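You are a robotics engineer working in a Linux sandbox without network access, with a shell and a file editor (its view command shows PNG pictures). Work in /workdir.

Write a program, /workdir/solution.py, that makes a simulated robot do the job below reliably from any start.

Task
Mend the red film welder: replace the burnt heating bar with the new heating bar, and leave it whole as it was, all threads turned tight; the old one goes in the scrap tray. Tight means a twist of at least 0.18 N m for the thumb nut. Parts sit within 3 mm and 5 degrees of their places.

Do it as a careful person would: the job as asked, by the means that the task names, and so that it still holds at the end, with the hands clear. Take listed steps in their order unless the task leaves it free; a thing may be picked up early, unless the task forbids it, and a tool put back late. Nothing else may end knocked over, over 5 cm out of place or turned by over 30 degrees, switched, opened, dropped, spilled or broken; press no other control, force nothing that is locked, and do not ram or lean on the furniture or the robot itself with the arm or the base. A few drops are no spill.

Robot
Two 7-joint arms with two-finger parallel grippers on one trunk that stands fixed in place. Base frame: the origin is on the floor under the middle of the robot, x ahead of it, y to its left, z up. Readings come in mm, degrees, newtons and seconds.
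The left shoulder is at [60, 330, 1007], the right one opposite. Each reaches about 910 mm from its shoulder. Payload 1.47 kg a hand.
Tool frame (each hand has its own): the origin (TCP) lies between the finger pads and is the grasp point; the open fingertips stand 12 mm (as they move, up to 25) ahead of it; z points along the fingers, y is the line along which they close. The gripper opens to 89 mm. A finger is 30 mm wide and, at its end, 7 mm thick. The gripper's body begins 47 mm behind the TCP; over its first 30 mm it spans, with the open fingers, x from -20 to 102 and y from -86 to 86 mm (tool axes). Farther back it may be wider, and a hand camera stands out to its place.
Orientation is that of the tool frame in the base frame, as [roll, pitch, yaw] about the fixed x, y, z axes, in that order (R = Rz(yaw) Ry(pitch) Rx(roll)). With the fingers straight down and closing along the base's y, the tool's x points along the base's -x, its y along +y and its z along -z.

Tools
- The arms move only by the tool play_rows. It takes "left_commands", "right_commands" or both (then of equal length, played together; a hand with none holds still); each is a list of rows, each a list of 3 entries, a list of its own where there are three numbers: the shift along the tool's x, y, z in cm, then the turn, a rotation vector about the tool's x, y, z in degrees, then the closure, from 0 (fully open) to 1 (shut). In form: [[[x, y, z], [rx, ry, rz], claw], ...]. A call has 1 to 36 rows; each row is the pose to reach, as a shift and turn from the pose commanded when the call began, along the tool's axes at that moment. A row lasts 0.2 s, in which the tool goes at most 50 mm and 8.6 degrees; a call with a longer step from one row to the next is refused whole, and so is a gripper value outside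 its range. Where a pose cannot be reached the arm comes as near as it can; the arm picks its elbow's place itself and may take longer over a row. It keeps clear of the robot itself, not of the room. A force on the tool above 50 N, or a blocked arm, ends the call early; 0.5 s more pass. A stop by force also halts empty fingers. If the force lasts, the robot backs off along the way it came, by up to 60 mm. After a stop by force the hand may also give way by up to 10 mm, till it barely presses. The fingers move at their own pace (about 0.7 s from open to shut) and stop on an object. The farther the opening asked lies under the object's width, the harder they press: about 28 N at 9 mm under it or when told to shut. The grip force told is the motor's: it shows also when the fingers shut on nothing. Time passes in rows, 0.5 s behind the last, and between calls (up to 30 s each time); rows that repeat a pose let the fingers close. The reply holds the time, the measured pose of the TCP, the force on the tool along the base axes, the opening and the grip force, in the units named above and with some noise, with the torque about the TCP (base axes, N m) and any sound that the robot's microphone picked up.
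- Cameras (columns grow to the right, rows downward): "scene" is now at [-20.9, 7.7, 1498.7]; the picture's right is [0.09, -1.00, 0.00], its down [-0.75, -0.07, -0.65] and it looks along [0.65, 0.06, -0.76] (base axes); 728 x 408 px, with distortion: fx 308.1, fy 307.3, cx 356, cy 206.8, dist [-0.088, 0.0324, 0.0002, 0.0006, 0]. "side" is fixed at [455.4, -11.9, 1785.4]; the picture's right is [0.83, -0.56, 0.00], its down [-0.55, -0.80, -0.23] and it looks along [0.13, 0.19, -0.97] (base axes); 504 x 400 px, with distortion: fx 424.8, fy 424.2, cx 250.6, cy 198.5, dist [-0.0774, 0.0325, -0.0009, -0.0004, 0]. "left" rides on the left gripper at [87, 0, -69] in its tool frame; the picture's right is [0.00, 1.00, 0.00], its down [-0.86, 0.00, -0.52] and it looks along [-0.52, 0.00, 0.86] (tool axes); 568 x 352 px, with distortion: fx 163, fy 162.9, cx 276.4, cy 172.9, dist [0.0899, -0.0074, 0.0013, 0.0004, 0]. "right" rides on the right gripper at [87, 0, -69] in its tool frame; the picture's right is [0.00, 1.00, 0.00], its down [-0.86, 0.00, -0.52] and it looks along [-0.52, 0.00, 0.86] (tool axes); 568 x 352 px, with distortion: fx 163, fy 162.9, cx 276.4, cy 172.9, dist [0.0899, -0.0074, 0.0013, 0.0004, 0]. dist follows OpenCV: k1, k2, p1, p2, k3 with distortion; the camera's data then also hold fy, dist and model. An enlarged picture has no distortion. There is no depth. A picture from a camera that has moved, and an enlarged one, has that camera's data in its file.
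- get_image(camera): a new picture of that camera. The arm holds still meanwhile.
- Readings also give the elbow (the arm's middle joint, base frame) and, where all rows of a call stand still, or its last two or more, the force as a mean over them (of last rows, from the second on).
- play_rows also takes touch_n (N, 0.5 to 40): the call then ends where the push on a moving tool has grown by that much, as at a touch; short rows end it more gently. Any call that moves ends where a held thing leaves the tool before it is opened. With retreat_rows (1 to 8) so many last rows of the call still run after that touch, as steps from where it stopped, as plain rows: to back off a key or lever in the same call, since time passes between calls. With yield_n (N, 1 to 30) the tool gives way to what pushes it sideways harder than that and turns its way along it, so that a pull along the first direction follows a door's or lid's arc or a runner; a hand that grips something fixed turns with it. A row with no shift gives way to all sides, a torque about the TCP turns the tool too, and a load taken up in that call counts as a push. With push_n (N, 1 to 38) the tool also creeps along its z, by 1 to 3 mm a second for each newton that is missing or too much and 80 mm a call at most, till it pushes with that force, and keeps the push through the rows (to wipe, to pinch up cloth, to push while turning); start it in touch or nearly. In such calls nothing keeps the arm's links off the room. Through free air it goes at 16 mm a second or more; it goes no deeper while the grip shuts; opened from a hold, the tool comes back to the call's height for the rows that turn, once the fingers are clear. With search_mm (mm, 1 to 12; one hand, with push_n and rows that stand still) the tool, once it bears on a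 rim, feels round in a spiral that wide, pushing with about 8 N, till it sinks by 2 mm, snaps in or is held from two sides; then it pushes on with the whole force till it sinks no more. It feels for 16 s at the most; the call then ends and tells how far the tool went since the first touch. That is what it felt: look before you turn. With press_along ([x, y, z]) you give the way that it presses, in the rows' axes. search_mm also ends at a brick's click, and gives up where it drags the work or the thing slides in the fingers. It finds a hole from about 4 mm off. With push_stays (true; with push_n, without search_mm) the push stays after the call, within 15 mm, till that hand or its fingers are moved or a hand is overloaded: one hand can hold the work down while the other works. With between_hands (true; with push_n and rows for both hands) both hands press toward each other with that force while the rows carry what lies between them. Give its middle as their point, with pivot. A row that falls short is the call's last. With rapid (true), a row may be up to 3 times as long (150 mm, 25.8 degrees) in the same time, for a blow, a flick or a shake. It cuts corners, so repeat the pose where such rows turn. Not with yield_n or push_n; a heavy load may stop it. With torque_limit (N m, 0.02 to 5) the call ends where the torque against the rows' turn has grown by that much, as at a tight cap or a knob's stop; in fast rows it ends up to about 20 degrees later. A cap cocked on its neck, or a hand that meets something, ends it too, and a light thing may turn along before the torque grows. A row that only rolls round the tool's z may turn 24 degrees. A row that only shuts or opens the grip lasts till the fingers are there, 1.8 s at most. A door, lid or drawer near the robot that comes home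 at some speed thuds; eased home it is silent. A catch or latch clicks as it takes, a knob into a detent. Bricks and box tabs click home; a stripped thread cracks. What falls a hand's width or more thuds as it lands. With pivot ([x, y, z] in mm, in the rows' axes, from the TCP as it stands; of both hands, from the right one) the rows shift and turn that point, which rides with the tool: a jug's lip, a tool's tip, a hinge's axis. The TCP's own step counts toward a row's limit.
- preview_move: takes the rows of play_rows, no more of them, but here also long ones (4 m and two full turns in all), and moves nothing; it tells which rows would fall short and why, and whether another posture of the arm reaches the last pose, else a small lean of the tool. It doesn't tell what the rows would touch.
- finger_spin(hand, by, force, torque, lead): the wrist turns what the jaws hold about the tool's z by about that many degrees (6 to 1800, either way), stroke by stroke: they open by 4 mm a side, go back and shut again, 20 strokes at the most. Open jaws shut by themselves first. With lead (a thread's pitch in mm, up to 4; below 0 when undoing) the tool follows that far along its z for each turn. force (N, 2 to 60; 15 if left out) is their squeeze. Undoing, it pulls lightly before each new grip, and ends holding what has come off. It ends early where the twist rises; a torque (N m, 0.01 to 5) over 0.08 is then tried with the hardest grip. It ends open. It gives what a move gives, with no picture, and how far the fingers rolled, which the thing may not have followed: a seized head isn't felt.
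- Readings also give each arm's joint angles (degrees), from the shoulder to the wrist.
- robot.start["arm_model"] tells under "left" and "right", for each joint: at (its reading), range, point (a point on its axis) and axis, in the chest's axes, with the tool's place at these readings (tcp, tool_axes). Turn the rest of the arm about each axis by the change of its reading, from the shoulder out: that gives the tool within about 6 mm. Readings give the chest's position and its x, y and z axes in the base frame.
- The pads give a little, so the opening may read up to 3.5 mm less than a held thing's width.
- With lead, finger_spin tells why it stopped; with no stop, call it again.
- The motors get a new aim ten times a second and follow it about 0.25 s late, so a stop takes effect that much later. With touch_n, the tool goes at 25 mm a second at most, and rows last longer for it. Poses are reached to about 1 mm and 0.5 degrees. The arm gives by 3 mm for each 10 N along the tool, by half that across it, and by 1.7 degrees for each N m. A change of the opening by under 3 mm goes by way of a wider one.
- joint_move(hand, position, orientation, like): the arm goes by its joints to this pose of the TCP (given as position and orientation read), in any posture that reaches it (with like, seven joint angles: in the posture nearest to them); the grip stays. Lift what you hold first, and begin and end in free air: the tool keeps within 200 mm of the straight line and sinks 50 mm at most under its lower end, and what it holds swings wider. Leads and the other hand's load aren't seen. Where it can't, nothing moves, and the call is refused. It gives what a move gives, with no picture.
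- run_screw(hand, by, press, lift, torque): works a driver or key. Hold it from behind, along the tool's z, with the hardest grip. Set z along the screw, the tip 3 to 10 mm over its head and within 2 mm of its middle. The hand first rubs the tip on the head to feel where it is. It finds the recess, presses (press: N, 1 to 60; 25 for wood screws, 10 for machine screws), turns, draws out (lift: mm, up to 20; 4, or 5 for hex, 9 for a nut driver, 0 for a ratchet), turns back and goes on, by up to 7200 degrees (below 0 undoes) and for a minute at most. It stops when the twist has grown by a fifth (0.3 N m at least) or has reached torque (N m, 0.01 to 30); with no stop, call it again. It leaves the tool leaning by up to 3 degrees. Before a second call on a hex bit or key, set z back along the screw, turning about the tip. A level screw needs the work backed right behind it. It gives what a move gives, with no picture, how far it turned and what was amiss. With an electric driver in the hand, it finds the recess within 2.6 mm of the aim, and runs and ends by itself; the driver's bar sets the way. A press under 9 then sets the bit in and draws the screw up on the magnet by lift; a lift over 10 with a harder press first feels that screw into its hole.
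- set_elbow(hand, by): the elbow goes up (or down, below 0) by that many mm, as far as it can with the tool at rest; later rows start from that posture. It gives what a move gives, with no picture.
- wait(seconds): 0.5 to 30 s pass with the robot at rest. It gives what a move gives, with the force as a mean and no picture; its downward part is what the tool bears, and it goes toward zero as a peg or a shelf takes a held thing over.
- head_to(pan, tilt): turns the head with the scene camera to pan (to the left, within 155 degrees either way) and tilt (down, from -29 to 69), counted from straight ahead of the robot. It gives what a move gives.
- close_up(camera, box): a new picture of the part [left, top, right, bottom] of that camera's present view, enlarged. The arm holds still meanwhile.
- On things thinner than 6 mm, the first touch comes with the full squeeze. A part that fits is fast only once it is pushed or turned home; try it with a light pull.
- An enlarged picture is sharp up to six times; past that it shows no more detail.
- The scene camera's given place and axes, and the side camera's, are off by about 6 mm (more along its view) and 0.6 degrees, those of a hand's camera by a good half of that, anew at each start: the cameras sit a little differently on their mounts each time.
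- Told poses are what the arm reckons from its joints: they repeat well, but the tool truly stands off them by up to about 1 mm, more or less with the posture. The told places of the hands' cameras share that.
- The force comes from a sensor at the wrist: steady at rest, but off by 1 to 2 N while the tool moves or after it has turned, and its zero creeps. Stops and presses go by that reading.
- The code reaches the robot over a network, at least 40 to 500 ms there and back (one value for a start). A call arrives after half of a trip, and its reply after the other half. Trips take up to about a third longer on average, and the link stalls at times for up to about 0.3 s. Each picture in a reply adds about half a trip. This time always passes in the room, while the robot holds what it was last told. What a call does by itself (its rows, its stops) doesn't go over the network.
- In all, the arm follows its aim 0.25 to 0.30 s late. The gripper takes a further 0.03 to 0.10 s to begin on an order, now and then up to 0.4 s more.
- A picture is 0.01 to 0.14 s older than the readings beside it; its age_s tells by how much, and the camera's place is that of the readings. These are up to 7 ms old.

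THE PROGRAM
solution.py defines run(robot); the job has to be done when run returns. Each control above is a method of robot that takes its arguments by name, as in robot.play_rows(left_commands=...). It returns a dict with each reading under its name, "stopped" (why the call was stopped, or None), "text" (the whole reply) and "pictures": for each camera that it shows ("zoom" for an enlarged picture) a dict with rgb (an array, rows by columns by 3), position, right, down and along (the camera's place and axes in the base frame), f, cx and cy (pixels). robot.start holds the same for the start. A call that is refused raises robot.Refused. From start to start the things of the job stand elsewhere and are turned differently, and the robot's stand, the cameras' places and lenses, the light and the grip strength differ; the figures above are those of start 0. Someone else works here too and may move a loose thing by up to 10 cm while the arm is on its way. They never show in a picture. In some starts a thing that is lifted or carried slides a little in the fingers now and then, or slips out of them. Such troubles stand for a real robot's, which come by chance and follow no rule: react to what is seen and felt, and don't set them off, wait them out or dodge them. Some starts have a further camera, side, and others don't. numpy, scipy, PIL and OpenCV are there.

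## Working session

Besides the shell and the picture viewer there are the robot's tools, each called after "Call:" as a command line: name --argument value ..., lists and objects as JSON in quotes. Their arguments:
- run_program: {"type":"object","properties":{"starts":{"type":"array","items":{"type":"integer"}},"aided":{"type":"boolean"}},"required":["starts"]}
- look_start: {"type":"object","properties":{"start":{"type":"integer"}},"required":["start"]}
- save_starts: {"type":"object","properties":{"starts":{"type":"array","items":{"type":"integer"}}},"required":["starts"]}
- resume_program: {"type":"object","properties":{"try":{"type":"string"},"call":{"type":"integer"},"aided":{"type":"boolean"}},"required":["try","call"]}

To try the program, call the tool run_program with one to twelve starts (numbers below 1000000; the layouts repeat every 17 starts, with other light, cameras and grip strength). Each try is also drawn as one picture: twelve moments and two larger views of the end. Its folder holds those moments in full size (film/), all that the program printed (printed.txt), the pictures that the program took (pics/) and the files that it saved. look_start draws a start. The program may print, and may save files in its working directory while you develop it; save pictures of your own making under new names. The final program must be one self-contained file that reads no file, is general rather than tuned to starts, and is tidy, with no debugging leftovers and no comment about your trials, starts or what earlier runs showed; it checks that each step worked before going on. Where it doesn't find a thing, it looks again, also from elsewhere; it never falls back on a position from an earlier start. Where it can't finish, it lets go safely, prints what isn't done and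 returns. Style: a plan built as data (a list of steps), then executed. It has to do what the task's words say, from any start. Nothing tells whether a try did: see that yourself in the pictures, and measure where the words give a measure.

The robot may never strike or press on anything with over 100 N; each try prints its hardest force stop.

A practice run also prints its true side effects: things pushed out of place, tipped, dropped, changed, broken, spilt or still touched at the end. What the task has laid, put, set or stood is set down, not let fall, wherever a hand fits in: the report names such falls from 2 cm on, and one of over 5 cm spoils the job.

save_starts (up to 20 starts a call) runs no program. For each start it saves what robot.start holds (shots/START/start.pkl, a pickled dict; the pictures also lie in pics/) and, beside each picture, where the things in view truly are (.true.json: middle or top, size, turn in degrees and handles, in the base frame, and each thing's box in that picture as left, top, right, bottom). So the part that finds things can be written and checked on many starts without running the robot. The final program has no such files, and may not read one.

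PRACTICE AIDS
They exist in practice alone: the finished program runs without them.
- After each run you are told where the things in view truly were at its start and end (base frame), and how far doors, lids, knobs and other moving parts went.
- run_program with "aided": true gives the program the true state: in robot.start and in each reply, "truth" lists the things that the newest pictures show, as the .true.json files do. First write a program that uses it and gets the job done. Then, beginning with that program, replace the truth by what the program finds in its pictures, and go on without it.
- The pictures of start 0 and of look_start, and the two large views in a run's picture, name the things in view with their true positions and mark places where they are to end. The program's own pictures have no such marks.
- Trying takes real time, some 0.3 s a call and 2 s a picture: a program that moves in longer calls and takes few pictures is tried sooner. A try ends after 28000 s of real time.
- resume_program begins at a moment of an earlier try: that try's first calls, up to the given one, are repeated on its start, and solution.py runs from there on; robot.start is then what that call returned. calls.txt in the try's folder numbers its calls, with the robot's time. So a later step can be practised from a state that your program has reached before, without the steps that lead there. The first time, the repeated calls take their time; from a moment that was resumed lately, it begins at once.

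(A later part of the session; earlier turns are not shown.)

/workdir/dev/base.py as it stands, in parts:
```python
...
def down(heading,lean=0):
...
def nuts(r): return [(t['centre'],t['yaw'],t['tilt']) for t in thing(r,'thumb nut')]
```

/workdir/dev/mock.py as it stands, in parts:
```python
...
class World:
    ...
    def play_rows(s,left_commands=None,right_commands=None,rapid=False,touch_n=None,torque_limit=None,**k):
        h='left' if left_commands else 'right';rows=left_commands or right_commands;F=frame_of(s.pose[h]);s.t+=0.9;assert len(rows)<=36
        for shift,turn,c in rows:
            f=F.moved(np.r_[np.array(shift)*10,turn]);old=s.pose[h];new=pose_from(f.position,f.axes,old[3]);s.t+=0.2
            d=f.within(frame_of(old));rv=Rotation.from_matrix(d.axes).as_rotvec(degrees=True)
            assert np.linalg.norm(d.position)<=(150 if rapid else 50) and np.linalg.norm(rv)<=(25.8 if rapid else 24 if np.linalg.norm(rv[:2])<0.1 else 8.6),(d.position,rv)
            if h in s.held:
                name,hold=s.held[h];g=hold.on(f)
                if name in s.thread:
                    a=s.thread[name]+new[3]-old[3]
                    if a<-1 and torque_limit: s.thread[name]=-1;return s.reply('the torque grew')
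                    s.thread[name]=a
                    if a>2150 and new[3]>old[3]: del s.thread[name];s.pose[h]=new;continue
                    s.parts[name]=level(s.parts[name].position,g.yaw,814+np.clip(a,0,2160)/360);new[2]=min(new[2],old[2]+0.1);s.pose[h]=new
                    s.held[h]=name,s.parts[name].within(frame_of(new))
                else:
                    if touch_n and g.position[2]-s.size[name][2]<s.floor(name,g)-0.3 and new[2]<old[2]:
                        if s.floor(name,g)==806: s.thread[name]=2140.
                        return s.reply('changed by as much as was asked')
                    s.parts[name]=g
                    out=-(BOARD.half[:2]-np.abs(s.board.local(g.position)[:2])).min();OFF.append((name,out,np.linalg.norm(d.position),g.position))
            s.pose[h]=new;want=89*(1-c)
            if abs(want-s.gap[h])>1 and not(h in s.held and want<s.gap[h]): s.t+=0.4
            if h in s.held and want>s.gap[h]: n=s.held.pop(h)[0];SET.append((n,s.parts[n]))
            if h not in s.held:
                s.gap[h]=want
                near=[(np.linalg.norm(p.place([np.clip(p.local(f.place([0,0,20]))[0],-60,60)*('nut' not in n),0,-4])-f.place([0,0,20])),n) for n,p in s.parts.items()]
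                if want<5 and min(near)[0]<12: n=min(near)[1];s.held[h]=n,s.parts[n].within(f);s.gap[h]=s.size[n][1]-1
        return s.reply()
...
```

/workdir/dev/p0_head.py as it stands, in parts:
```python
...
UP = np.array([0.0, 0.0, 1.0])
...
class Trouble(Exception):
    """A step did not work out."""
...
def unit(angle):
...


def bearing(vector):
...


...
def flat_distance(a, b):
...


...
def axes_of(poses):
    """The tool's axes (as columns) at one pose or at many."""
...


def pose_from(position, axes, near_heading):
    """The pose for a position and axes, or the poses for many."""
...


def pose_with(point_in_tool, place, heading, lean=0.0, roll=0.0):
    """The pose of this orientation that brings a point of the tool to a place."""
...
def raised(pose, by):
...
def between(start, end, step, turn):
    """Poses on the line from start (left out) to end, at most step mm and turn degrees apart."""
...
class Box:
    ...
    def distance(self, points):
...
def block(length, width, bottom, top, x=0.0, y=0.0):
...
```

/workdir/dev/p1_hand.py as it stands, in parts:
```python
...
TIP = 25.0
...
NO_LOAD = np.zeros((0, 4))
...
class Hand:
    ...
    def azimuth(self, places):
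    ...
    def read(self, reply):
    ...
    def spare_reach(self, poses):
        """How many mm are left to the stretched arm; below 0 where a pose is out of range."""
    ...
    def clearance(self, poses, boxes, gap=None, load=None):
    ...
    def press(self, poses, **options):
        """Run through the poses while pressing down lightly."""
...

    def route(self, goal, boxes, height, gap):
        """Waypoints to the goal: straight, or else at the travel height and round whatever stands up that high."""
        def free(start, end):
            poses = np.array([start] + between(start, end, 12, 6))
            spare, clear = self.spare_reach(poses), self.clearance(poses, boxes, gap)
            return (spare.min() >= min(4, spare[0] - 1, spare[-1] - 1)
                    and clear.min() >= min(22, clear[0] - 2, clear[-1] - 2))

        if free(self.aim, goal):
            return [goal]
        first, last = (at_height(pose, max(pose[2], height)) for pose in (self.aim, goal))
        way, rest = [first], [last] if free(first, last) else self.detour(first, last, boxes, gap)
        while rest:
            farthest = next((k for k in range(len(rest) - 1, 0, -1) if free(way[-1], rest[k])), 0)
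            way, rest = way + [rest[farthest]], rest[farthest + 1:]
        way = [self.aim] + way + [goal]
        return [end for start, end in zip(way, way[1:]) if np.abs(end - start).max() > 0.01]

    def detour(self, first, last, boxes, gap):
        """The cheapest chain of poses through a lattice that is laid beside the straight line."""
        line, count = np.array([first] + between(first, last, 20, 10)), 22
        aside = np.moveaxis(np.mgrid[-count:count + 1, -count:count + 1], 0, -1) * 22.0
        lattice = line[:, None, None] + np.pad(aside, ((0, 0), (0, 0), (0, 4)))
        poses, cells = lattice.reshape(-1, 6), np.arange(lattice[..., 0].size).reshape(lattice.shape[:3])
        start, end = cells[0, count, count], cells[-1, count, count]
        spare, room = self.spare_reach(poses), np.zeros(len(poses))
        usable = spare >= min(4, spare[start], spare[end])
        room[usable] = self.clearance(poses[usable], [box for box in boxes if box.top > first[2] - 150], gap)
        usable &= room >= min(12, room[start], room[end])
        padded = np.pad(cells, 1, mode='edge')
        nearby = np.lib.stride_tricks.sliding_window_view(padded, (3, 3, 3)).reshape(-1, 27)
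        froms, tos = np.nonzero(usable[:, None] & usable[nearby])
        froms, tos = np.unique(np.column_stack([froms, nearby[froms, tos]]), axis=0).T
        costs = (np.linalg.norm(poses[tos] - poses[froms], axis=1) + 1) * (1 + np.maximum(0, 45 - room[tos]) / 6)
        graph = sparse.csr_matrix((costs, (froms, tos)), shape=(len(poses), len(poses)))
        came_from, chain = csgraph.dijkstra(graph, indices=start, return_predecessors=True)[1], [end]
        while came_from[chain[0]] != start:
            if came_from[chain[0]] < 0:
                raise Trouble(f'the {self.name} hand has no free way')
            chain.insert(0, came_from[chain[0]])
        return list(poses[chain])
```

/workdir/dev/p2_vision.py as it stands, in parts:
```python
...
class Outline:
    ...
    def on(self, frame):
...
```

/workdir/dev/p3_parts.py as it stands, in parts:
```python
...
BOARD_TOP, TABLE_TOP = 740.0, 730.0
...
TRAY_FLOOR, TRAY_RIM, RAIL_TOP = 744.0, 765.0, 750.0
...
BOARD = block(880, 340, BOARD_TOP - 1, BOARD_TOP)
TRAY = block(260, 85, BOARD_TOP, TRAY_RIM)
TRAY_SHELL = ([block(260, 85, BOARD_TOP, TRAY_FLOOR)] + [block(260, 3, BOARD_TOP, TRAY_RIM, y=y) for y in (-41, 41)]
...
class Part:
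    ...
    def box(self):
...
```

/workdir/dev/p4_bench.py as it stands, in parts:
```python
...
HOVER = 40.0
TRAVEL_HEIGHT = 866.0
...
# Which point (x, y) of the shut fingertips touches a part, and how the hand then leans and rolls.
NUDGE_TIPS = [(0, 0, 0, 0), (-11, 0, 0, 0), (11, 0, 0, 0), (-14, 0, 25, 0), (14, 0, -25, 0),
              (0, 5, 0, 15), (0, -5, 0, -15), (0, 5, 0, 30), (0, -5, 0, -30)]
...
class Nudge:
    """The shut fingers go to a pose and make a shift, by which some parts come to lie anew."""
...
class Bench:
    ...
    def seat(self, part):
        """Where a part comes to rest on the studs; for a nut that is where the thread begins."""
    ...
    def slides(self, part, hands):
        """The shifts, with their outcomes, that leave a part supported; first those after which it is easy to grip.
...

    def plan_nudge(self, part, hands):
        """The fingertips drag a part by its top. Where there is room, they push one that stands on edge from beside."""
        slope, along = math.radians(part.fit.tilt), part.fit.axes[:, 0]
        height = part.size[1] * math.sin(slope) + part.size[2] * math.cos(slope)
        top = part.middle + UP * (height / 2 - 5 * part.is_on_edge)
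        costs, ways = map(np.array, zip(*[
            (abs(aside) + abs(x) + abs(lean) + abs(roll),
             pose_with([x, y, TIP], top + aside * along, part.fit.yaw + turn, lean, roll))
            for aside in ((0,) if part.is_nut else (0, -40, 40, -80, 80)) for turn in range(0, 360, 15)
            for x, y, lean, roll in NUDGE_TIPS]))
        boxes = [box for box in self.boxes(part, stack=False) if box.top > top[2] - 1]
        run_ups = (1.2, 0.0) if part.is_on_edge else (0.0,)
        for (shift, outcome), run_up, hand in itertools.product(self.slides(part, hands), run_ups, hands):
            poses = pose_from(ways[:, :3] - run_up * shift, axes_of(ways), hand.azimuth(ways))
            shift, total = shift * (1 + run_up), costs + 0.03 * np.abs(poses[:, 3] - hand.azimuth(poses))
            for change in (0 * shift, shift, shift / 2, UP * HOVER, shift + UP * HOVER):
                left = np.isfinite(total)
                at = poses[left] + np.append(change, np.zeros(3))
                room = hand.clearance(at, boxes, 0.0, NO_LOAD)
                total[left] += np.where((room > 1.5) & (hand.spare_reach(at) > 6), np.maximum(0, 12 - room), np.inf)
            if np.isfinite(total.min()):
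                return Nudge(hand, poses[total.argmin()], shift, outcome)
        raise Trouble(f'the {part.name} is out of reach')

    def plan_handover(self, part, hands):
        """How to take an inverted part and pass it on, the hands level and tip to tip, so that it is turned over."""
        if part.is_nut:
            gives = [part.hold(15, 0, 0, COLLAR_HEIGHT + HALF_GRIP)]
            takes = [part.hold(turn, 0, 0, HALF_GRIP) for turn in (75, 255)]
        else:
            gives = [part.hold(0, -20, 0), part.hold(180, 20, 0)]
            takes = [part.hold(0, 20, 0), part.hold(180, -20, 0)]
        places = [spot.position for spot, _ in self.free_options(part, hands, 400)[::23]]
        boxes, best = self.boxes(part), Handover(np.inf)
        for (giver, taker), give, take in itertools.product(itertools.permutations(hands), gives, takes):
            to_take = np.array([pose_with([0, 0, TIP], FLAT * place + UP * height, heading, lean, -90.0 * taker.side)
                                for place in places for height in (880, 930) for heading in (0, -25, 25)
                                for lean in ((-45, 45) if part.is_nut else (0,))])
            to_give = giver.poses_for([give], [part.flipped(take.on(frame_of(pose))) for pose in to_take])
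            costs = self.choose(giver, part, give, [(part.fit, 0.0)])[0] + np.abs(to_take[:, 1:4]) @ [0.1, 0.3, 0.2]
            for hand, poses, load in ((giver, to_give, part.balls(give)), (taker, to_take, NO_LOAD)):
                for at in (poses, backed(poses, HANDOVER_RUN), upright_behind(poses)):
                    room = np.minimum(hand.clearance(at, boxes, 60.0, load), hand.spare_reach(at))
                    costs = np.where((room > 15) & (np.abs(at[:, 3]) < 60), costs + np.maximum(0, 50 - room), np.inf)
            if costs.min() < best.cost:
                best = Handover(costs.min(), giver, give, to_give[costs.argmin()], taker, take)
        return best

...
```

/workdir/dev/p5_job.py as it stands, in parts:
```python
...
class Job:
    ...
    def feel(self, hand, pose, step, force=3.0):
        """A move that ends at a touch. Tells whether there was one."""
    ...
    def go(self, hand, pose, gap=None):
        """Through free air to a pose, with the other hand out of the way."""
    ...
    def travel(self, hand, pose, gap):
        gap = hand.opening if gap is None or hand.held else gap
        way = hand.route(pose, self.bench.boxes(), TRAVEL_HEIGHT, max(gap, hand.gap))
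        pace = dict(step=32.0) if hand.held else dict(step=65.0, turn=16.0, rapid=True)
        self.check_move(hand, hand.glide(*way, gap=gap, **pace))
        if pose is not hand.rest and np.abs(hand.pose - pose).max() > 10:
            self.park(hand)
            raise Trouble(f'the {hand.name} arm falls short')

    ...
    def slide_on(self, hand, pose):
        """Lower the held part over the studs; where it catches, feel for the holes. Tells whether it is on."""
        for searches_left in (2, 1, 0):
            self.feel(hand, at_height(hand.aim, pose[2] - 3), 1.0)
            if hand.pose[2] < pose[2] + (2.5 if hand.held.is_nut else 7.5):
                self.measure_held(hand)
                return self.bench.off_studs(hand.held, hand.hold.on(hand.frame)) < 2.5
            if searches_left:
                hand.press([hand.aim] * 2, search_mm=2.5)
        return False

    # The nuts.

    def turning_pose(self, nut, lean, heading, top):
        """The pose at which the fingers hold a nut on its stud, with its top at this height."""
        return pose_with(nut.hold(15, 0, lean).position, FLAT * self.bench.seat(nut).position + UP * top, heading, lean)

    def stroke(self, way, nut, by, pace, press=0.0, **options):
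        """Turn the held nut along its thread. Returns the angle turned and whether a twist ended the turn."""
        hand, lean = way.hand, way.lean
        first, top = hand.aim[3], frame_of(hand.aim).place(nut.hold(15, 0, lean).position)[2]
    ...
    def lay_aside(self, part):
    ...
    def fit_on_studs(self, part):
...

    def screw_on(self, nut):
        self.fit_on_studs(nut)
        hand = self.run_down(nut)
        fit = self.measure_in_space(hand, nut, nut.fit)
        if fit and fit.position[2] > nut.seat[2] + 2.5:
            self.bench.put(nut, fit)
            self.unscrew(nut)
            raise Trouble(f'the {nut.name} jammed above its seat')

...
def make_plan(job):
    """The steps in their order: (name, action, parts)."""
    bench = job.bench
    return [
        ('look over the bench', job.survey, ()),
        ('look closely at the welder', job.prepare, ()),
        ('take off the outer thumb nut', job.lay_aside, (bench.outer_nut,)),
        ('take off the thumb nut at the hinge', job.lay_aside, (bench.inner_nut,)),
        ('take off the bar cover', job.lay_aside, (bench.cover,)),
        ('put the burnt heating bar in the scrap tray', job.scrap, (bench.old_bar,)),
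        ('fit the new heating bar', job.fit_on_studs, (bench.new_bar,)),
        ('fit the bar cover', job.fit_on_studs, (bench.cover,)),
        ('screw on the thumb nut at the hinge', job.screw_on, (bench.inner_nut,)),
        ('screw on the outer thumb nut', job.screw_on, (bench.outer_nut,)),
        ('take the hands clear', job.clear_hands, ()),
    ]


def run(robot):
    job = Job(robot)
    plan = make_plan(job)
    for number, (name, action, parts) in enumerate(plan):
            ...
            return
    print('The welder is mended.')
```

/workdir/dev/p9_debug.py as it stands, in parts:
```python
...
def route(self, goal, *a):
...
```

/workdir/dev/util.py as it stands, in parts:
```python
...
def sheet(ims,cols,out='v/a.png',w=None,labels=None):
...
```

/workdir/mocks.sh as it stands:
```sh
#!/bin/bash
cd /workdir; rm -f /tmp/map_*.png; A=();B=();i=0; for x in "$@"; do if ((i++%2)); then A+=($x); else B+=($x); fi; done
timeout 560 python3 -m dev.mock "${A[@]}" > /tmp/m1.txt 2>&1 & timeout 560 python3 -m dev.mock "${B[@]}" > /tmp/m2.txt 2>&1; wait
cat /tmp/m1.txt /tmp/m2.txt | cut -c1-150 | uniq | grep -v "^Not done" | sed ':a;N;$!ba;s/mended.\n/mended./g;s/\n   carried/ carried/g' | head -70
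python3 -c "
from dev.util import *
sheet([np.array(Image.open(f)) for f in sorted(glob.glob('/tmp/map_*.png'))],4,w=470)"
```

```bash
cd /workdir && export OMP_NUM_THREADS=1 && cp -r dev dev_bak_2110 && ./py <<'E'
from dev.ed import *
s=open(H).read();i=s.index("    def detour(self")
s=s[:i]+'''    def lattice(self, first, last, count=22, step=22.0):
        """Poses (along, lean, x, y) beside the line between two. A hand with a load may lean toward its shoulder."""
        line, hinge = np.array([first] + between(first, last, 20, 10)), unit(bearing(last - first))
        hinge *= math.copysign(1, np.cross(hinge, UP) @ (self.shoulder - first[:3]))
        leans = Rotation.from_rotvec(np.outer([0, 13, 26] if self.held else [0], hinge), degrees=True).as_matrix()
        lines = np.stack([pose_from(line[:, :3], lean @ axes_of(line), line[:, 3]) for lean in leans], axis=1)
        aside = np.moveaxis(np.mgrid[-count:count + 1, -count:count + 1], 0, -1) * step
        return lines[:, :, None, None] + np.pad(aside, ((0, 0), (0, 0), (0, 4)))

    def detour(self, first, last, boxes, gap, ground):
        """The cheapest chain of poses through a lattice. A load is kept over the ground as far as can be."""
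        lattice = self.lattice(first, last, 12 if self.held else 22)
        poses, cells = lattice.reshape(-1, 6), np.arange(lattice[..., 0].size).reshape(lattice.shape[:4])
        start, end = cells[[0, -1], 0, cells.shape[2] // 2, cells.shape[3] // 2]
        spare, room = self.spare_reach(poses), np.zeros(len(poses))
        usable = (spare >= min(4, spare[start], spare[end])) & (np.abs(poses[:, 4:]).max(axis=1) < 46)
        room[usable] = self.clearance(poses[usable], [box for box in boxes if box.top > first[2] - 150], gap)
        usable &= room >= min(12, room[start], room[end])
        toll = 1 + np.maximum(0, 45 - room) / 6 + np.maximum(0, 25 - room) / 2
        toll += np.maximum(0, ground.distance(poses[:, :3]) + 45) / 4 * bool(self.held)
        padded = np.pad(cells, 1, mode='edge')
        nearby = np.lib.stride_tricks.sliding_window_view(padded, (3, 3, 3, 3)).reshape(len(poses), -1)
        froms, tos = np.nonzero(usable[:, None] & usable[nearby])
        froms, tos = np.divmod(np.unique(froms * len(poses) + nearby[froms, tos]), len(poses))
        costs = (np.linalg.norm(poses[tos] - poses[froms], axis=1) + 1) * toll[tos]
        graph = sparse.csr_matrix((costs, (froms, tos)), shape=(len(poses), len(poses)))
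        came_from, chain = csgraph.dijkstra(graph, indices=start, return_predecessors=True)[1], [end]
        while came_from[chain[0]] != start:
            if came_from[chain[0]] < 0:
                raise Trouble(f'the {self.name} hand has no free way')
            chain.insert(0, came_from[chain[0]])
        return list(poses[chain])
'''
open(H,'w').write(s)
sub(H,"def route(self, goal, boxes, height, gap):","def route(self, goal, boxes, height, gap, ground):")
sub(H,"self.detour(first, last, boxes, gap)","self.detour(first, last, boxes, gap, ground)")
sub(H,"def lattice(self, first, last, count=22, step=22.0):","def lattice(self, first, last, count):")
sub(H,"0, -1) * step\n","0, -1) * 22.0\n")
sub(J,"max(gap, hand.gap))\n        pace","max(gap, hand.gap), OVER_BOARD.on(self.bench.board))\n        pace")
sub(P,"TRAY = block(260, 85, BOARD_TOP, TRAY_RIM)","OVER_BOARD = block(880, 340, 0, 2000)\nTRAY = block(260, 85, BOARD_TOP, TRAY_RIM)")
cut(B,"    def plan_nudge(self, part, hands):","    def plan_handover(self, part, hands):",'''    def fingertip_pose(self, hand, part, spots, shift):
        """The best pose from which the shut fingertips, at one of some spots (cost, place), can shift; or None."""
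        costs, poses = map(np.array, zip(*[
            (cost + abs(x) + abs(lean) + abs(roll), pose_with([x, y, TIP], place, part.fit.yaw + turn, lean, roll))
            for cost, place in spots for turn in range(0, 360, 15) for x, y, lean, roll in FINGERTIPS]))
        poses = pose_from(poses[:, :3], axes_of(poses), hand.azimuth(poses))
        costs = costs + 0.03 * np.abs(poses[:, 3] - hand.azimuth(poses))
        boxes = [box for box in self.boxes(part, stack=False) if box.top > spots[0][1][2] - 1]
        for change in (0 * shift, shift, shift / 2, UP * HOVER, shift + UP * HOVER):
            left = np.isfinite(costs)
            at = poses[left] + np.append(change, np.zeros(3))
            room = hand.clearance(at, boxes, 0.0, NO_LOAD)
            costs[left] += np.where((room > 1.5) & (hand.spare_reach(at) > 6), np.maximum(0, 12 - room), np.inf)
        return poses[costs.argmin()] if np.isfinite(costs.min()) else None

    def plan_nudge(self, part, hands):
        """The fingertips drag a part by its top. Where there is room, they push one that stands on edge from beside."""
        slope, along = math.radians(part.fit.tilt), part.fit.axes[:, 0]
        height = part.size[1] * math.sin(slope) + part.size[2] * math.cos(slope)
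        top = part.middle + UP * (height / 2 - 5 * part.is_on_edge)
        asides, run_ups = (0,) if part.is_nut else (0, -40, 40, -80, 80), (1.2, 0.0) if part.is_on_edge else (0.0,)
        for (shift, outcome), run_up, hand in itertools.product(self.slides(part, hands), run_ups, hands):
            spots = [(abs(aside), top + aside * along - run_up * shift) for aside in asides]
            pose = self.fingertip_pose(hand, part, spots, shift * (1 + run_up))
            if pose is not None:
                return Nudge(hand, pose, shift * (1 + run_up), outcome)
        raise Trouble(f'the {part.name} is out of reach')

''')
sub(B,"NUDGE_TIPS = [","FINGERTIPS = [")
E
grep -n "bench.board\b" dev/p5_job.py | head -20; grep -n "board" dev/p9_debug.py dev/lib.py | head
```

```text
60:        way = hand.route(pose, self.bench.boxes(), TRAVEL_HEIGHT, max(gap, hand.gap), OVER_BOARD.on(self.bench.board))
107:                bench.board, bench.tray, self.scene_welder = board, tray, welder
122:        view = self.leave_out_known(self.scene_close_up(whole, BOARD.on(bench.board).corners()), part)
123:        view.keep(BOARD.on(bench.board).corners(0.98) + UP * (top - BOARD_TOP))
127:        for rough in search_part(view, part, bench.board.position, 440, top)[:2]:
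252:        board = [bench.board.place([x, 0, 0]) for x in (-330, -110, 110, 330)]
340:            for fit in filter(None, (bench.board, bench.tray, bench.rails, bench.new_bar.fit)):
648:            bar.fit = level(bench.board.position, bench.board.yaw)
dev/p9_debug.py:57:for n in ('find_welder', 'find_tray', 'find_board', 'find_rails', 'search_part'):
dev/lib.py:44:    im=np.full((520,1100,3),255,np.uint8);c=b.board
```

```bash
cd /workdir && export OMP_NUM_THREADS=1 && ./py <<'E'
from dev.ed import *
sub(H,"""        usable = (spare >= min(4, spare[start], spare[end])) & (np.abs(poses[:, 4:]).max(axis=1) < 46)
""","""        slant = np.abs(poses[:, 4:]).max(axis=1)
        usable = (spare >= min(4, spare[start], spare[end])) & (slant <= max(45, slant[start], slant[end]))
""")
sub(J,"""        way = hand.route(pose, self.bench.boxes(), TRAVEL_HEIGHT, max(gap, hand.gap), OVER_BOARD.on(self.bench.board))
""","""        way = hand.route(pose, bench.boxes(), TRAVEL_HEIGHT, max(gap, hand.gap), OVER_BOARD.on(bench.board))
""")
sub(J,"""        gap = hand.opening if gap is None or hand.held else gap
        way =""","""        bench, gap = self.bench, hand.opening if gap is None or hand.held else gap
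        way =""")
sub(J,"""    # The nuts.
""","""    def press_home(self, bar, place):
        \"\"\"Feel whether a bar hangs on a stud's shoulder near a place, and rub it down. Tells whether it is down.\"\"\"
        across = np.append(self.bench.welder.axes[:, 1], np.zeros(3))
        for hand in sorted(self.hands, key=lambda hand: flat_distance(hand.aim, place)):
            pose = self.bench.fingertip_pose(hand, bar, [(0.0, place)], 0 * UP)
            if pose is not None:
                break
        else:
            raise Trouble(f'the {bar.name} is out of reach')
        self.go(hand, raised(pose, HOVER), 0.0)
        for rubs_left in (3, 2, 1, 0):
            self.shift(hand, raised(pose, 20), step=10)
            hangs = self.feel(hand, raised(pose, 2.5), 1.5)
            if not hangs or not rubs_left:
                break
            hand.press([hand.aim + 2.5 * math.sin(math.radians(phase)) * across for phase in range(0, 721, 30)])
        self.shift(hand, raised(pose, HOVER), step=15)
        return not hangs

    # The nuts.
""")
sub(J,"""    def screw_on(self, nut):
""","""    def fit_bar(self, bar):
        self.fit_on_studs(bar)
        if not all(self.press_home(bar, self.bench.seat(bar).place([along, 0, 0])) for along in (-60, 60)):
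            self.lay_aside(bar)
            raise Trouble(f'the {bar.name} does not go all the way down')

    def screw_on(self, nut):
""")
sub(J,"job.fit_on_studs, (bench.new_bar,)","job.fit_bar, (bench.new_bar,)")
sub(J,"job.fit_on_studs, (bench.cover,)","job.fit_bar, (bench.cover,)")
sub(J,"(2.5 if hand.held.is_nut else 7.5)","(2.5 if hand.held.is_nut else 9.5)")
E
sed -n 40,178p dev/p9_debug.py; cat resume.sh
```

```text
        except Trouble as e:
            say('  ' * (DEPTH[0] - 1) + '!', name, e); raise
        finally:
            DEPTH[0] -= 1
        dt = time.process_time() - t0
        if keep: LOG.append((name, CLOCK[0], plain(args), plain(r)))
        if not enter or r is not None: say('  ' * DEPTH[0] + ('#%d' % (len(LOG) - 1) if keep else '<'), name, '' if enter else brief(args), '->', brief(r), 'cpu %.1f' % dt if dt > 1 else '')
        return r
    return g
_look = Hand.look
def look(self, *a, **k):
    v = _look(self, *a, **k); v.dbg = (self.name, self.pose.copy(), self.gap, self.camera_fix.copy(), plain(self.held), plain(self.hold)); return v
Hand.look = look
_mark_find = Mark.find
Stud.find = traced(Stud.find, 'find', True)
_traced_find = traced(_mark_find, 'find', True)
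Mark.find = lambda self, *a: (_mark_find if isinstance(self, Stud) else _traced_find)(self, *a)
for n in ('find_welder', 'find_tray', 'find_board', 'find_rails', 'search_part'):
    globals()[n] = traced(globals()[n], n, True)
_solve = solve_camera
def solve_camera(s, g):
    r = _solve(s, g); say('      camera', r[0], brief(r[1]), r[2]); return r
_sightings = fit_sightings
def fit_sightings(*a):
    r = _sightings(*a); say('      sightings', brief(r)); return r
for n in ('plan_strokes', 'plan_fetch', 'plan_nudge', 'plan_handover'):
    setattr(Bench, n, traced(getattr(Bench, n), n))
for n, f in list(vars(Job).items()):
    if callable(f) and not isinstance(f, staticmethod) and n not in ('__init__', 'check_move', 'park', 'hands_for', 'attempt', 'persist', 'whereabouts', 'guesses', 'was_empty', 'scene_picture', 'seat_pose', 'shift', 'travel', 'go', 'holder', 'other', 'turning_pose', 'hole_rims', 'sight', 'leave_out_known', 'scene_close_up', 'go_to_see', 'feel', 'regrip', 'stroke', 'on_flats', 'look_from_above'):
        setattr(Job, n, traced(f, n, enter=True))
def true_of(job, part, near):
    key = 'thumb nut' if part.is_nut else part.name
    ts = [t for t in job.robot.last if t['name'] == key and 'centre' in t]
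    return min(ts, key=lambda t: np.linalg.norm(np.array(t['centre']) - near)) if ts else None
def middle(part, fit): return fit.place([0, 0, -part.size[2] / 2])
_held = Job.measure_held
def measure_held(self, hand):
    before = hand.hold; _held(self, hand); d = hand.hold.within(before); part = hand.held; now = hand.hold.on(hand.frame)
    t = true_of(self, part, middle(part, now))
    err = (middle(part, now) - t['centre']) @ now.axes if t else None
    say('HELD', part.name.split()[0], 'unseen' if hand.hold is before else '', 'change', d.position.round(1), 't%.1f' % d.tilt, 'err', t and err.round(1), 'tilt %.1f/%s' % (now.tilt, t and t['tilt']))
Job.measure_held = measure_held
_fallen = find_fallen
def find_fallen(views, part, near, solids, floors):
    t0 = time.process_time(); r = _fallen(views, part, near, solids, floors); job = JOB[0]
    S = dict(part=part.name, near=plain(near), floors=floors, solids=[(b.centre, b.axes, b.half) for b in solids], truth=true_of(job, part, near.position))
    LOG.append(('search_pose', CLOCK[0], [plain(views), S], plain(r)))
    say('        #%d search_pose' % (len(LOG) - 1), brief(r) if r else 'none s0.00/', 'cpu %.1f' % (time.process_time() - t0)); return r
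_refind = Job.refind
def refind(self, part):
    try: _refind(self, part)
    finally:
        t = true_of(self, part, part.fit.position); t = t or self.robot.ever.get(part.name)
        say('FOUND', part.name, part.lies, middle(part, part.fit).round(1), 'y%.0f t%.0f' % (part.fit.yaw, part.fit.tilt), 'INV' * bool(part.inverted), 'askew' * bool(part.askew), 'true', t and (t['centre'], t['yaw'], t['tilt']))
Job.refind = refind
JOB, DROP, DROPS = [None], dict(p=0.0, rows=(8, 19), most=2), {}
_lift, _play = Job.lift, Hand.play
def lift(self, hand, part, hold):
    key = (part.name, len(STATES)); rnd = DROP.setdefault('rnd', np.random.default_rng(int(self.robot.start['pictures']['scene']['rgb'].sum()) if 'scene' in self.robot.start.get('pictures', {}) else 1))
    hand.drop_in = None
    if rnd.random() < DROP['p'] and DROPS.get(key, 0) < DROP['most']: hand.drop_in = int(rnd.integers(*DROP['rows'])); hand.drop_key = key
    return _lift(self, hand, part, hold)
def play(self, poses, gaps=None, **options):
    k = getattr(self, 'drop_in', None)
    if self.held and k is not None and set(options) <= {'rapid'}:
        if k < len(poses) and poses[k][2] > 790:
            self.drop_in = None; DROPS[self.drop_key] = DROPS.get(self.drop_key, 0) + 1
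            poses = (list(poses) + [poses[-1]] * 3)[:k + 3]; say('DROP', self.held.name, poses[k])
            _play(self, poses, [0.0] * k + [self.held.size[1] + 10] * 3); _play(self, [self.aim] * 2, [0.0] * 2)
            return 'left the tool (forced)'
        self.drop_in = k - len(poses) if k >= len(poses) else None
    return _play(self, poses, gaps, **options)
Job.lift, Hand.play = lift, play
class Spy:
    def __init__(self, robot): self.r = robot; self.start = robot.start; self.Refused = robot.Refused; self.n = 0; self.truth = {}; self.last = []; self.ever = {}
    def __getattr__(self, name):
        def call(**k):
            r = getattr(self.r, name)(**k); self.n += 1
            CLOCK[0] = r.get('t', CLOCK[0])
            if name == 'play_rows':
                h = 'left' if 'left_commands' in k else 'right'; o = r[h + '_orientation']
                extra = r['text'].split('head pan')[1].split('\n', 1)[1:] if 'head pan' in r['text'] else ''
                extra = ' '.join(x for x in (extra[0].split('\n') if extra else []) if x.strip() and 'truth' not in x and not x.startswith('stopped'))[:200]
                say('  ' * DEPTH[0] + 'c%d %s n%d' % (self.n, h[0], len(k[h + '_commands'])), {a: b for a, b in k.items() if 'commands' not in a and a != 'rapid'} or '', r[h + '_position'], o, 'g%.1f/%.0f' % (r[h + '_finger_gap'], r[h + '_grip_force']),
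                    'F', r.get(h + '_mean force', r[h + '_contact_force']), 'T', r[h + '_ft_torque'], 'STOP ' + r['stopped'][:70] if r['stopped'] else '', extra, 'J', np.round(r[h + '_joint angles']).astype(int).tolist())
            if name == 'joint_move': say('  JOINT_MOVE', k['hand'], r[k['hand'] + '_position'], r[k['hand'] + '_orientation'], r['stopped'], r[k['hand'] + '_joint angles'])
            if r.get('pictures') and 'truth' in r: self.last = r['truth']; self.ever.update({t['name']: t for t in r['truth'] if 'centre' in t})
            for t in r.get('truth', []):
                if 'centre' in t and any(w in t['name'] for w in ('nut', 'bar', 'red film', 'tray')):
                    key = t['name'] + (str(round(t['centre'][1] / 90)) if 'nut' in t['name'] else ''); now = (t['centre'], t.get('yaw'), t.get('tilt'), t.get('now'))
                    if self.truth.get(key) != now: self.truth[key] = now; say('          truth', t['name'], *now[:3])
            return r
        return call
_route = Hand.route
def route(self, goal, *a):
    try: return _route(self, goal, *a)
    except Trouble:
        P = np.array([self.aim, goal, at_height(self.aim, max(866, self.aim[2])), at_height(goal, max(866, goal[2]))]); say('route', P.tolist(), self.spare_reach(P), self.clearance(P, a[0])); raise
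Hand.route = route
STATES, RESUME, HOOK = {}, None, None
def enc(x):
    if isinstance(x, Strokes): return None
    if isinstance(x, Fit): return ('F', x.position.copy(), x.axes.copy())
    if isinstance(x, (Part, Hand)): return ('N', x.name)
    if isinstance(x, dict): return ('D', [(enc(k), enc(v)) for k, v in x.items() if not isinstance(k, str) or k not in ('robot', 'rgb', 'pictures', 'truth', 'mark', 'bench', 'hands')])
    if isinstance(x, list): return [enc(y) for y in x]
    return x.copy() if isinstance(x, np.ndarray) else x
def dec(x, names):
    if isinstance(x, list): return [dec(y, names) for y in x]
    if isinstance(x, tuple) and x and isinstance(x[0], str) and len(x[0]) == 1:
        return Fit(x[1], x[2]) if x[0] == 'F' else names[x[1]] if x[0] == 'N' else {dec(k, names): dec(v, names) for k, v in x[1]}
    return x
_init, _plan = Job.__init__, make_plan
def init(self, robot):
    if not RESUME: return _init(self, robot)
    self.robot, self.bench, self.hands = robot, Bench(), [Hand.__new__(Hand) for _ in range(2)]
    names = {p.name: p for p in self.bench.parts}; names.update(left=self.hands[0], right=self.hands[1])
    for o, s in zip([self, self.bench] + self.hands + self.bench.parts, RESUME['objects']): vars(o).update(dec(s, names))
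    for h in self.hands: vars(h).setdefault('rest_joints', [6, -44, -25, 134, -17, 87, -102]); h.robot = robot; h.lens['rgb'] = np.zeros((352, 568, 3), np.uint8)
    robot.n = RESUME['call']
Job.__init__ = init
def make_plan(job):
    JOB[0] = job
    def saving(i, step):
        def g(*a):
            STATES.setdefault(i, dict(step=i, call=job.robot.n, objects=[enc(vars(o)) for o in [job, job.bench] + job.hands + job.bench.parts]))
            say('STEP', i, 'call', job.robot.n)
            return step(*a)
        return g
    if HOOK: return [('hook', HOOK, (job,))]
    return [(n, saving(i, s), a) for i, (n, s, a) in enumerate(_plan(job))][RESUME['step'] if RESUME else 0:RESUME.get('stop') if RESUME else None]
_run = run
def run(robot):
    try:
        _run(Spy(robot))
    except Exception:
        print(traceback.format_exc()[-400:]); say(traceback.format_exc())
    print('t=%.0f' % CLOCK[0])
    open('trace.txt', 'w').write('\n'.join(TEXT)); pickle.dump(LOG, open('log.pkl', 'wb')); pickle.dump(STATES, open('states.pkl', 'wb'))
#!/bin/sh
# resume.sh RUN STEP [STOP] [hook file]
cd /workdir; python3 - "$@" <<'X'
import pickle,sys,base64
s=pickle.load(open(f'runs/{sys.argv[1]}/states.pkl','rb'))[int(sys.argv[2])]
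if len(sys.argv)>3: s['stop']=int(sys.argv[3])
open('/tmp/resume.py','w').write('import base64\nRESUME = pickle.loads(base64.b64decode(%r))\n'%base64.b64encode(pickle.dumps(s)))
print('call',s['call'])
X
./build.sh dev/p9_debug.py /tmp/resume.py $4
```

```bash
cd /workdir && export OMP_NUM_THREADS=1 && ./py <<'E'
from dev.ed import *
sub(J,"(2.5 if hand.held.is_nut else 9.5)","(2.5 if hand.held.is_nut else 8.5)")
E
./mocks.sh 0 1 4 14 10 12 9 3 | sed 's/The welder is //; s/ relays.*\] carried/ carried/'; grep -h "press_home" -A3 /tmp/mock4.txt | cut -c1-150 | head -30; echo "RESUME['step']=7" > /tmp/h7.py; ./resume.sh 031_start86 8 8 /tmp/h7.py
```

```text
===== 1 mended.   t=766 cpu 37 carried 5386 mm, off board {'barcover': (623, 246), 'newbar': (417, 170)}
===== 14 mended.   t=766 cpu 33 carried 5095 mm, off board {'barcover': (673, 260), 'newbar': (420, 173)}
===== 12 mended.   t=735 cpu 30 carried 4222 mm, off board {'newbar': (438, 245)}
===== 3 mended.   t=959 cpu 27 carried 3773 mm, off board {}
===== 0 mended.   t=735 cpu 37 carried 4580 mm, off board {'newbar': (353, 178)}
===== 4 mended.   t=799 cpu 36 carried 4485 mm, off board {'burntbar': (32, 2)}
===== 10 mended.   t=1055 cpu 35 carried 3793 mm, off board {}
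===== 9 mended.   t=746 cpu 30 carried 3816 mm, off board {}
  433.3   > press_home [new heating bar, [694.48 -94.78 792.  ]]
  436.0     c216 r n7  [694.49, -94.79, 857.02] [-180.0, -0.0, 14.0] g0.0/0 F [0, 0, 0] T [0, 0, 0.0]   J [0, 0, 0, 0, 0, 0, 6]
  437.5     c217 r n3  [694.49, -94.78, 837.02] [-180.0, -0.0, 14.0] g0.0/0 F [0, 0, 0] T [0, 0, 0.0]   J [0, 0, 0, 0, 0, 0, 6]
  440.8     c218 r n12 {'touch_n': 3.0} [694.49, -94.78, 819.52] [-180.0, -0.0, 14.0] g17.0/0 F [0, 0, 0] T [0, 0, 0.0]   J [0, 0, 0, 0, 0, 0, 6]
--
  442.3   < press_home  -> True 
  442.3   > press_home [new heating bar, [ 723.52 -211.22  792.  ]]
  443.8     c220 r n3  [723.51, -211.22, 857.01] [-180.0, -0.0, 14.0] g17.0/0 F [0, 0, 0] T [0, 0, 0.0]   J [0, 0, 0, 0, 0, 0, -4]
  445.1     c221 r n2  [723.51, -211.22, 837.01] [-180.0, -0.0, 14.0] g17.0/0 F [0, 0, 0] T [0, 0, 0.0]   J [0, 0, 0, 0, 0, 0, -4]
  448.4     c222 r n12 {'touch_n': 3.0} [723.51, -211.22, 819.51] [-180.0, -0.0, 14.0] g17.0/0 F [0, 0, 0] T [0, 0, 0.0]   J [0, 0, 0, 0, 0, 0, -4]
--
  449.9   < press_home  -> True 
  449.9 STEP 7 call 223
  449.9 > fit_bar [bar cover]
  449.9   > fit_on_studs [bar cover]
--
  481.7   > press_home [bar cover, [694.48 -94.78 800.  ]]
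  484.4     c244 r n7  [694.48, -94.79, 865.02] [-180.0, -0.0, 14.0] g0.0/0 F [0, 0, 0] T [0, 0, 0.0]   J [0, 0, 0, 0, 0, 0, 6]
  485.9     c245 r n3  [694.48, -94.78, 845.01] [-180.0, -0.0, 14.0] g0.0/0 F [0, 0, 0] T [0, 0, 0.0]   J [0, 0, 0, 0, 0, 0, 6]
  489.2     c246 r n12 {'touch_n': 3.0} [694.48, -94.78, 827.51] [-180.0, -0.0, 14.0] g25.0/0 F [0, 0, 0] T [0, 0, 0.0]   J [0, 0, 0, 0, 0, 0, 6]
--
  490.7   < press_home  -> True 
  490.7   > press_home [bar cover, [ 723.52 -211.22  800.  ]]
  492.2     c248 r n3  [723.51, -211.22, 865.01] [-180.0, -0.0, 14.0] g25.0/0 F [0, 0, 0] T [0, 0, 0.0]   J [0, 0, 0, 0, 0, 0, -4]
  493.5     c249 r n2  [723.52, -211.22, 845.02] [-180.0, -0.0, 14.0] g25.0/0 F [0, 0, 0] T [0, 0, 0.0]   J [0, 0, 0, 0, 0, 0, -4]
  496.8     c250 r n12 {'touch_n': 3.0} [723.52, -211.22, 827.52] [-180.0, -0.0, 14.0] g25.0/0 F [0, 0, 0] T [0, 0, 0.0]   J [0, 0, 0, 0, 0, 0, -4]
--
  498.3   < press_home  -> True 
  498.3 STEP 8 call 251
  498.3 > screw_on [thumb nut at the hinge]
call 215
2721 solution.py
```

View /workdir/v/a.png

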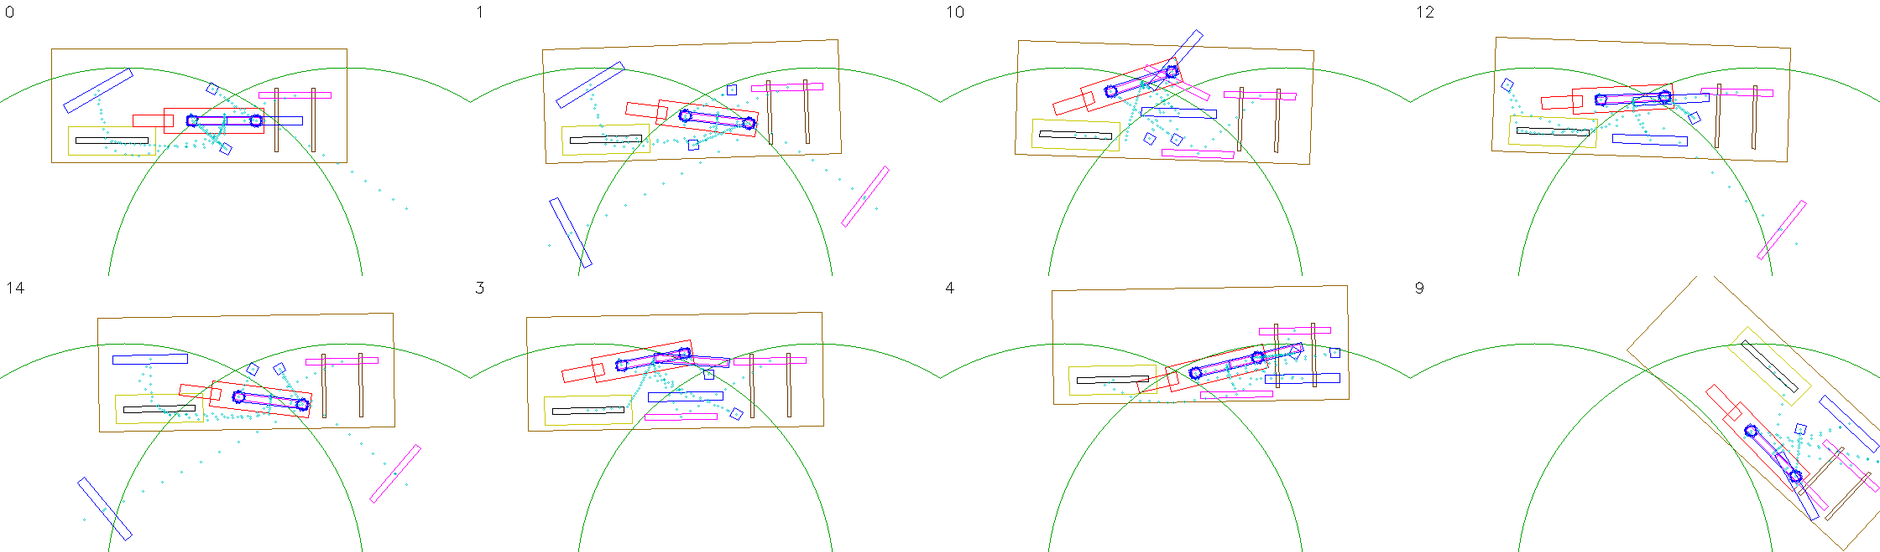

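```bash
cd /workdir && ./py <<'E'
from dev.ed import *
M='dev/mock.py'
sub(M,"                s.gap[h]=want\n","                was,s.gap[h]=s.gap[h],want\n")
sub(M,"if want<5 and min(near)[0]<12:","if want<5<was and min(near)[0]<12:")
E
```

```text
(no output)
```

Call:
resume_program --try "031_start86" --call 215

```text
start 86: the program ran to its end; ended at 463 s after 8 calls; force stops 0; side effects: none; picture: runs/032_start86/film.png
truly, at the start (base frame, mm): red film welder middle [623.0, -5.0, 785.0], turned -97.0 degrees; new heating bar middle [714.0, -244.0, 754.0], turned -88.0 degrees; bar cover middle [619.0, -35.0, 796.0], turned -97.0 degrees; thumb nut middle [631.0, 59.0, 807.0], turned -97.0 degrees; thumb nut middle [607.0, -129.0, 807.0], turned -97.0 degrees; burnt heating bar middle [619.0, -35.0, 788.0], turned -97.0 degrees; scrap tray top [559.0, 296.0, 744.0], turned -88.0 degrees; film welder arm middle [646.0, 181.0, 962.0], turned to 112.0 degrees (shut 0.0, open 112.0); scrap tray middle [559.0, 296.0, 752.0], turned -88.0 degrees; welder repair board middle [673.0, 40.0, 740.0], turned -88.0 degrees
truly, at the end (base frame, mm): red film welder middle [623.0, -5.0, 785.0], turned -97.0 degrees; new heating bar middle [619.0, -34.0, 788.0], turned -97.0 degrees; bar cover middle [619.0, -36.0, 796.0], turned -97.0 degrees; thumb nut middle [703.0, -75.0, 747.0], turned -28.0 degrees; thumb nut middle [539.0, -2.0, 747.0], turned -177.0 degrees; burnt heating bar middle [557.0, 297.0, 748.0], turned -88.0 degrees; scrap tray top [559.0, 296.0, 744.0], turned -88.0 degrees; welder repair board middle [673.0, 40.0, 740.0], turned -88.0 degrees; film welder arm middle [646.0, 181.0, 962.0], turned to 112.0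 degrees (shut 0.0, open 112.0); scrap tray middle [559.0, 296.0, 752.0], turned -88.0 degrees; film welder leaflet middle [1014.0, 79.0, 863.0], turned -83.0 degrees
truly, parts that move: film welder arm turns from 0 (shut) to 112 (open) degrees: 112 at the start, 112 to 112 on the way, 112 at the end
The welder is mended.
t=463
```

```bash
cd /workdir; sed 's/  */ /g' runs/032_start86/trace.txt | cut -c1-200
```

```text
 0.0 STEP 7 call 215
 0.0 > fit_bar [bar cover]
 0.0 > fit_on_studs [bar cover]
 0.0 > press_home [bar cover, [625.56 24.48 800. ]]
 451.3 c216 l n6 [626.7, 23.9, 866.1] [-179.9, 0.5, -22.3] g0.0/22 F [0.0, 0.1, 0.0] T [-0.03, -0.02, 0.0] J [40, 41, -16, 76, 12, 65, 0]
 452.5 c217 l n3 [626.0, 24.7, 845.4] [-179.6, 0.1, -21.9] g0.0/22 F [-0.3, 0.0, 0.6] T [-0.02, -0.06, 0.0] J [40, 42, -16, 78, 12, 61, 0]
 455.6 c218 l n12 {'touch_n': 3.0} [626.5, 25.0, 827.1] [-179.6, 0.1, -21.9] g0.0/22 F [0.1, 0.2, 0.1] T [-0.02, 0.01, 0.0] J [41, 44, -18, 79, 14, 60, -1]
 456.8 c219 l n3 [626.0, 24.8, 864.2] [-179.5, 0.2, -21.9] g0.0/21 F [0.2, -0.1, -0.1] T [0.0, 0.02, 0.0] J [41, 41, -18, 77, 13, 64, 0]
 456.8 < press_home -> True 
 456.8 > press_home [bar cover, [610.77 -94.6 800. ]]
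 458.1 c220 l n3 [611.5, -94.7, 864.0] [-179.6, 0.1, -37.0] g0.0/22 F [0.1, -0.1, -0.2] T [0.0, 0.01, 0.0] J [44, 55, -12, 51, 10, 74, -3]
 459.1 c221 l n2 [611.3, -94.4, 845.2] [-179.6, 0.1, -37.0] g0.0/22 F [0.1, 0.3, 0.3] T [-0.05, 0.0, -0.01] J [44, 56, -12, 54, 10, 72, -3]
 462.2 c222 l n12 {'touch_n': 3.0} [610.9, -94.1, 827.4] [-179.6, 0.0, -37.0] g0.0/21 F [0.1, -0.1, 0.1] T [0.01, 0.02, 0.02] J [44, 57, -12, 55, 10, 69, -3]
 463.4 c223 l n3 [611.6, -94.1, 864.0] [-180.0, 0.2, -37.0] g0.0/22 F [0.1, -0.1, -0.5] T [0.01, 0.01, -0.01] J [43, 56, -11, 51, 10, 74, -3]
 463.4 < press_home -> True 
```

```bash
cd /workdir && ls runs/032_start86/film runs/032_start86/pics; ./py <<'E'
from dev.util import *
fs=sorted(glob.glob('runs/032_start86/film/*.png'));ims=[np.array(Image.open(f).convert('RGB')) for f in fs];print([i.shape for i in ims])
def crop(i):
    h,w=i.shape[:2];return cv2.resize(i[int(.47*h):int(.6*h),int(.49*w):int(.62*w)],None,fx=5,fy=5,interpolation=cv2.INTER_CUBIC)
sheet([crop(i) for i in ims[:12]],4,w=470)
E
```

```text
runs/032_start86/film:
00_0s.png
01_19s.png
02_63s.png
03_86s.png
04_117s.png
05_140s.png
06_180s.png
07_214s.png
08_268s.png
09_315s.png
10_394s.png
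11_463s.png
[(400, 640, 3), (400, 640, 3), (400, 640, 3), (400, 640, 3), (400, 640, 3), (400, 640, 3), (400, 640, 3), (400, 640, 3), (400, 640, 3), (400, 640, 3), (400, 640, 3), (400, 640, 3)]ls: cannot access 'runs/032_start86/pics': No such file or directory
```

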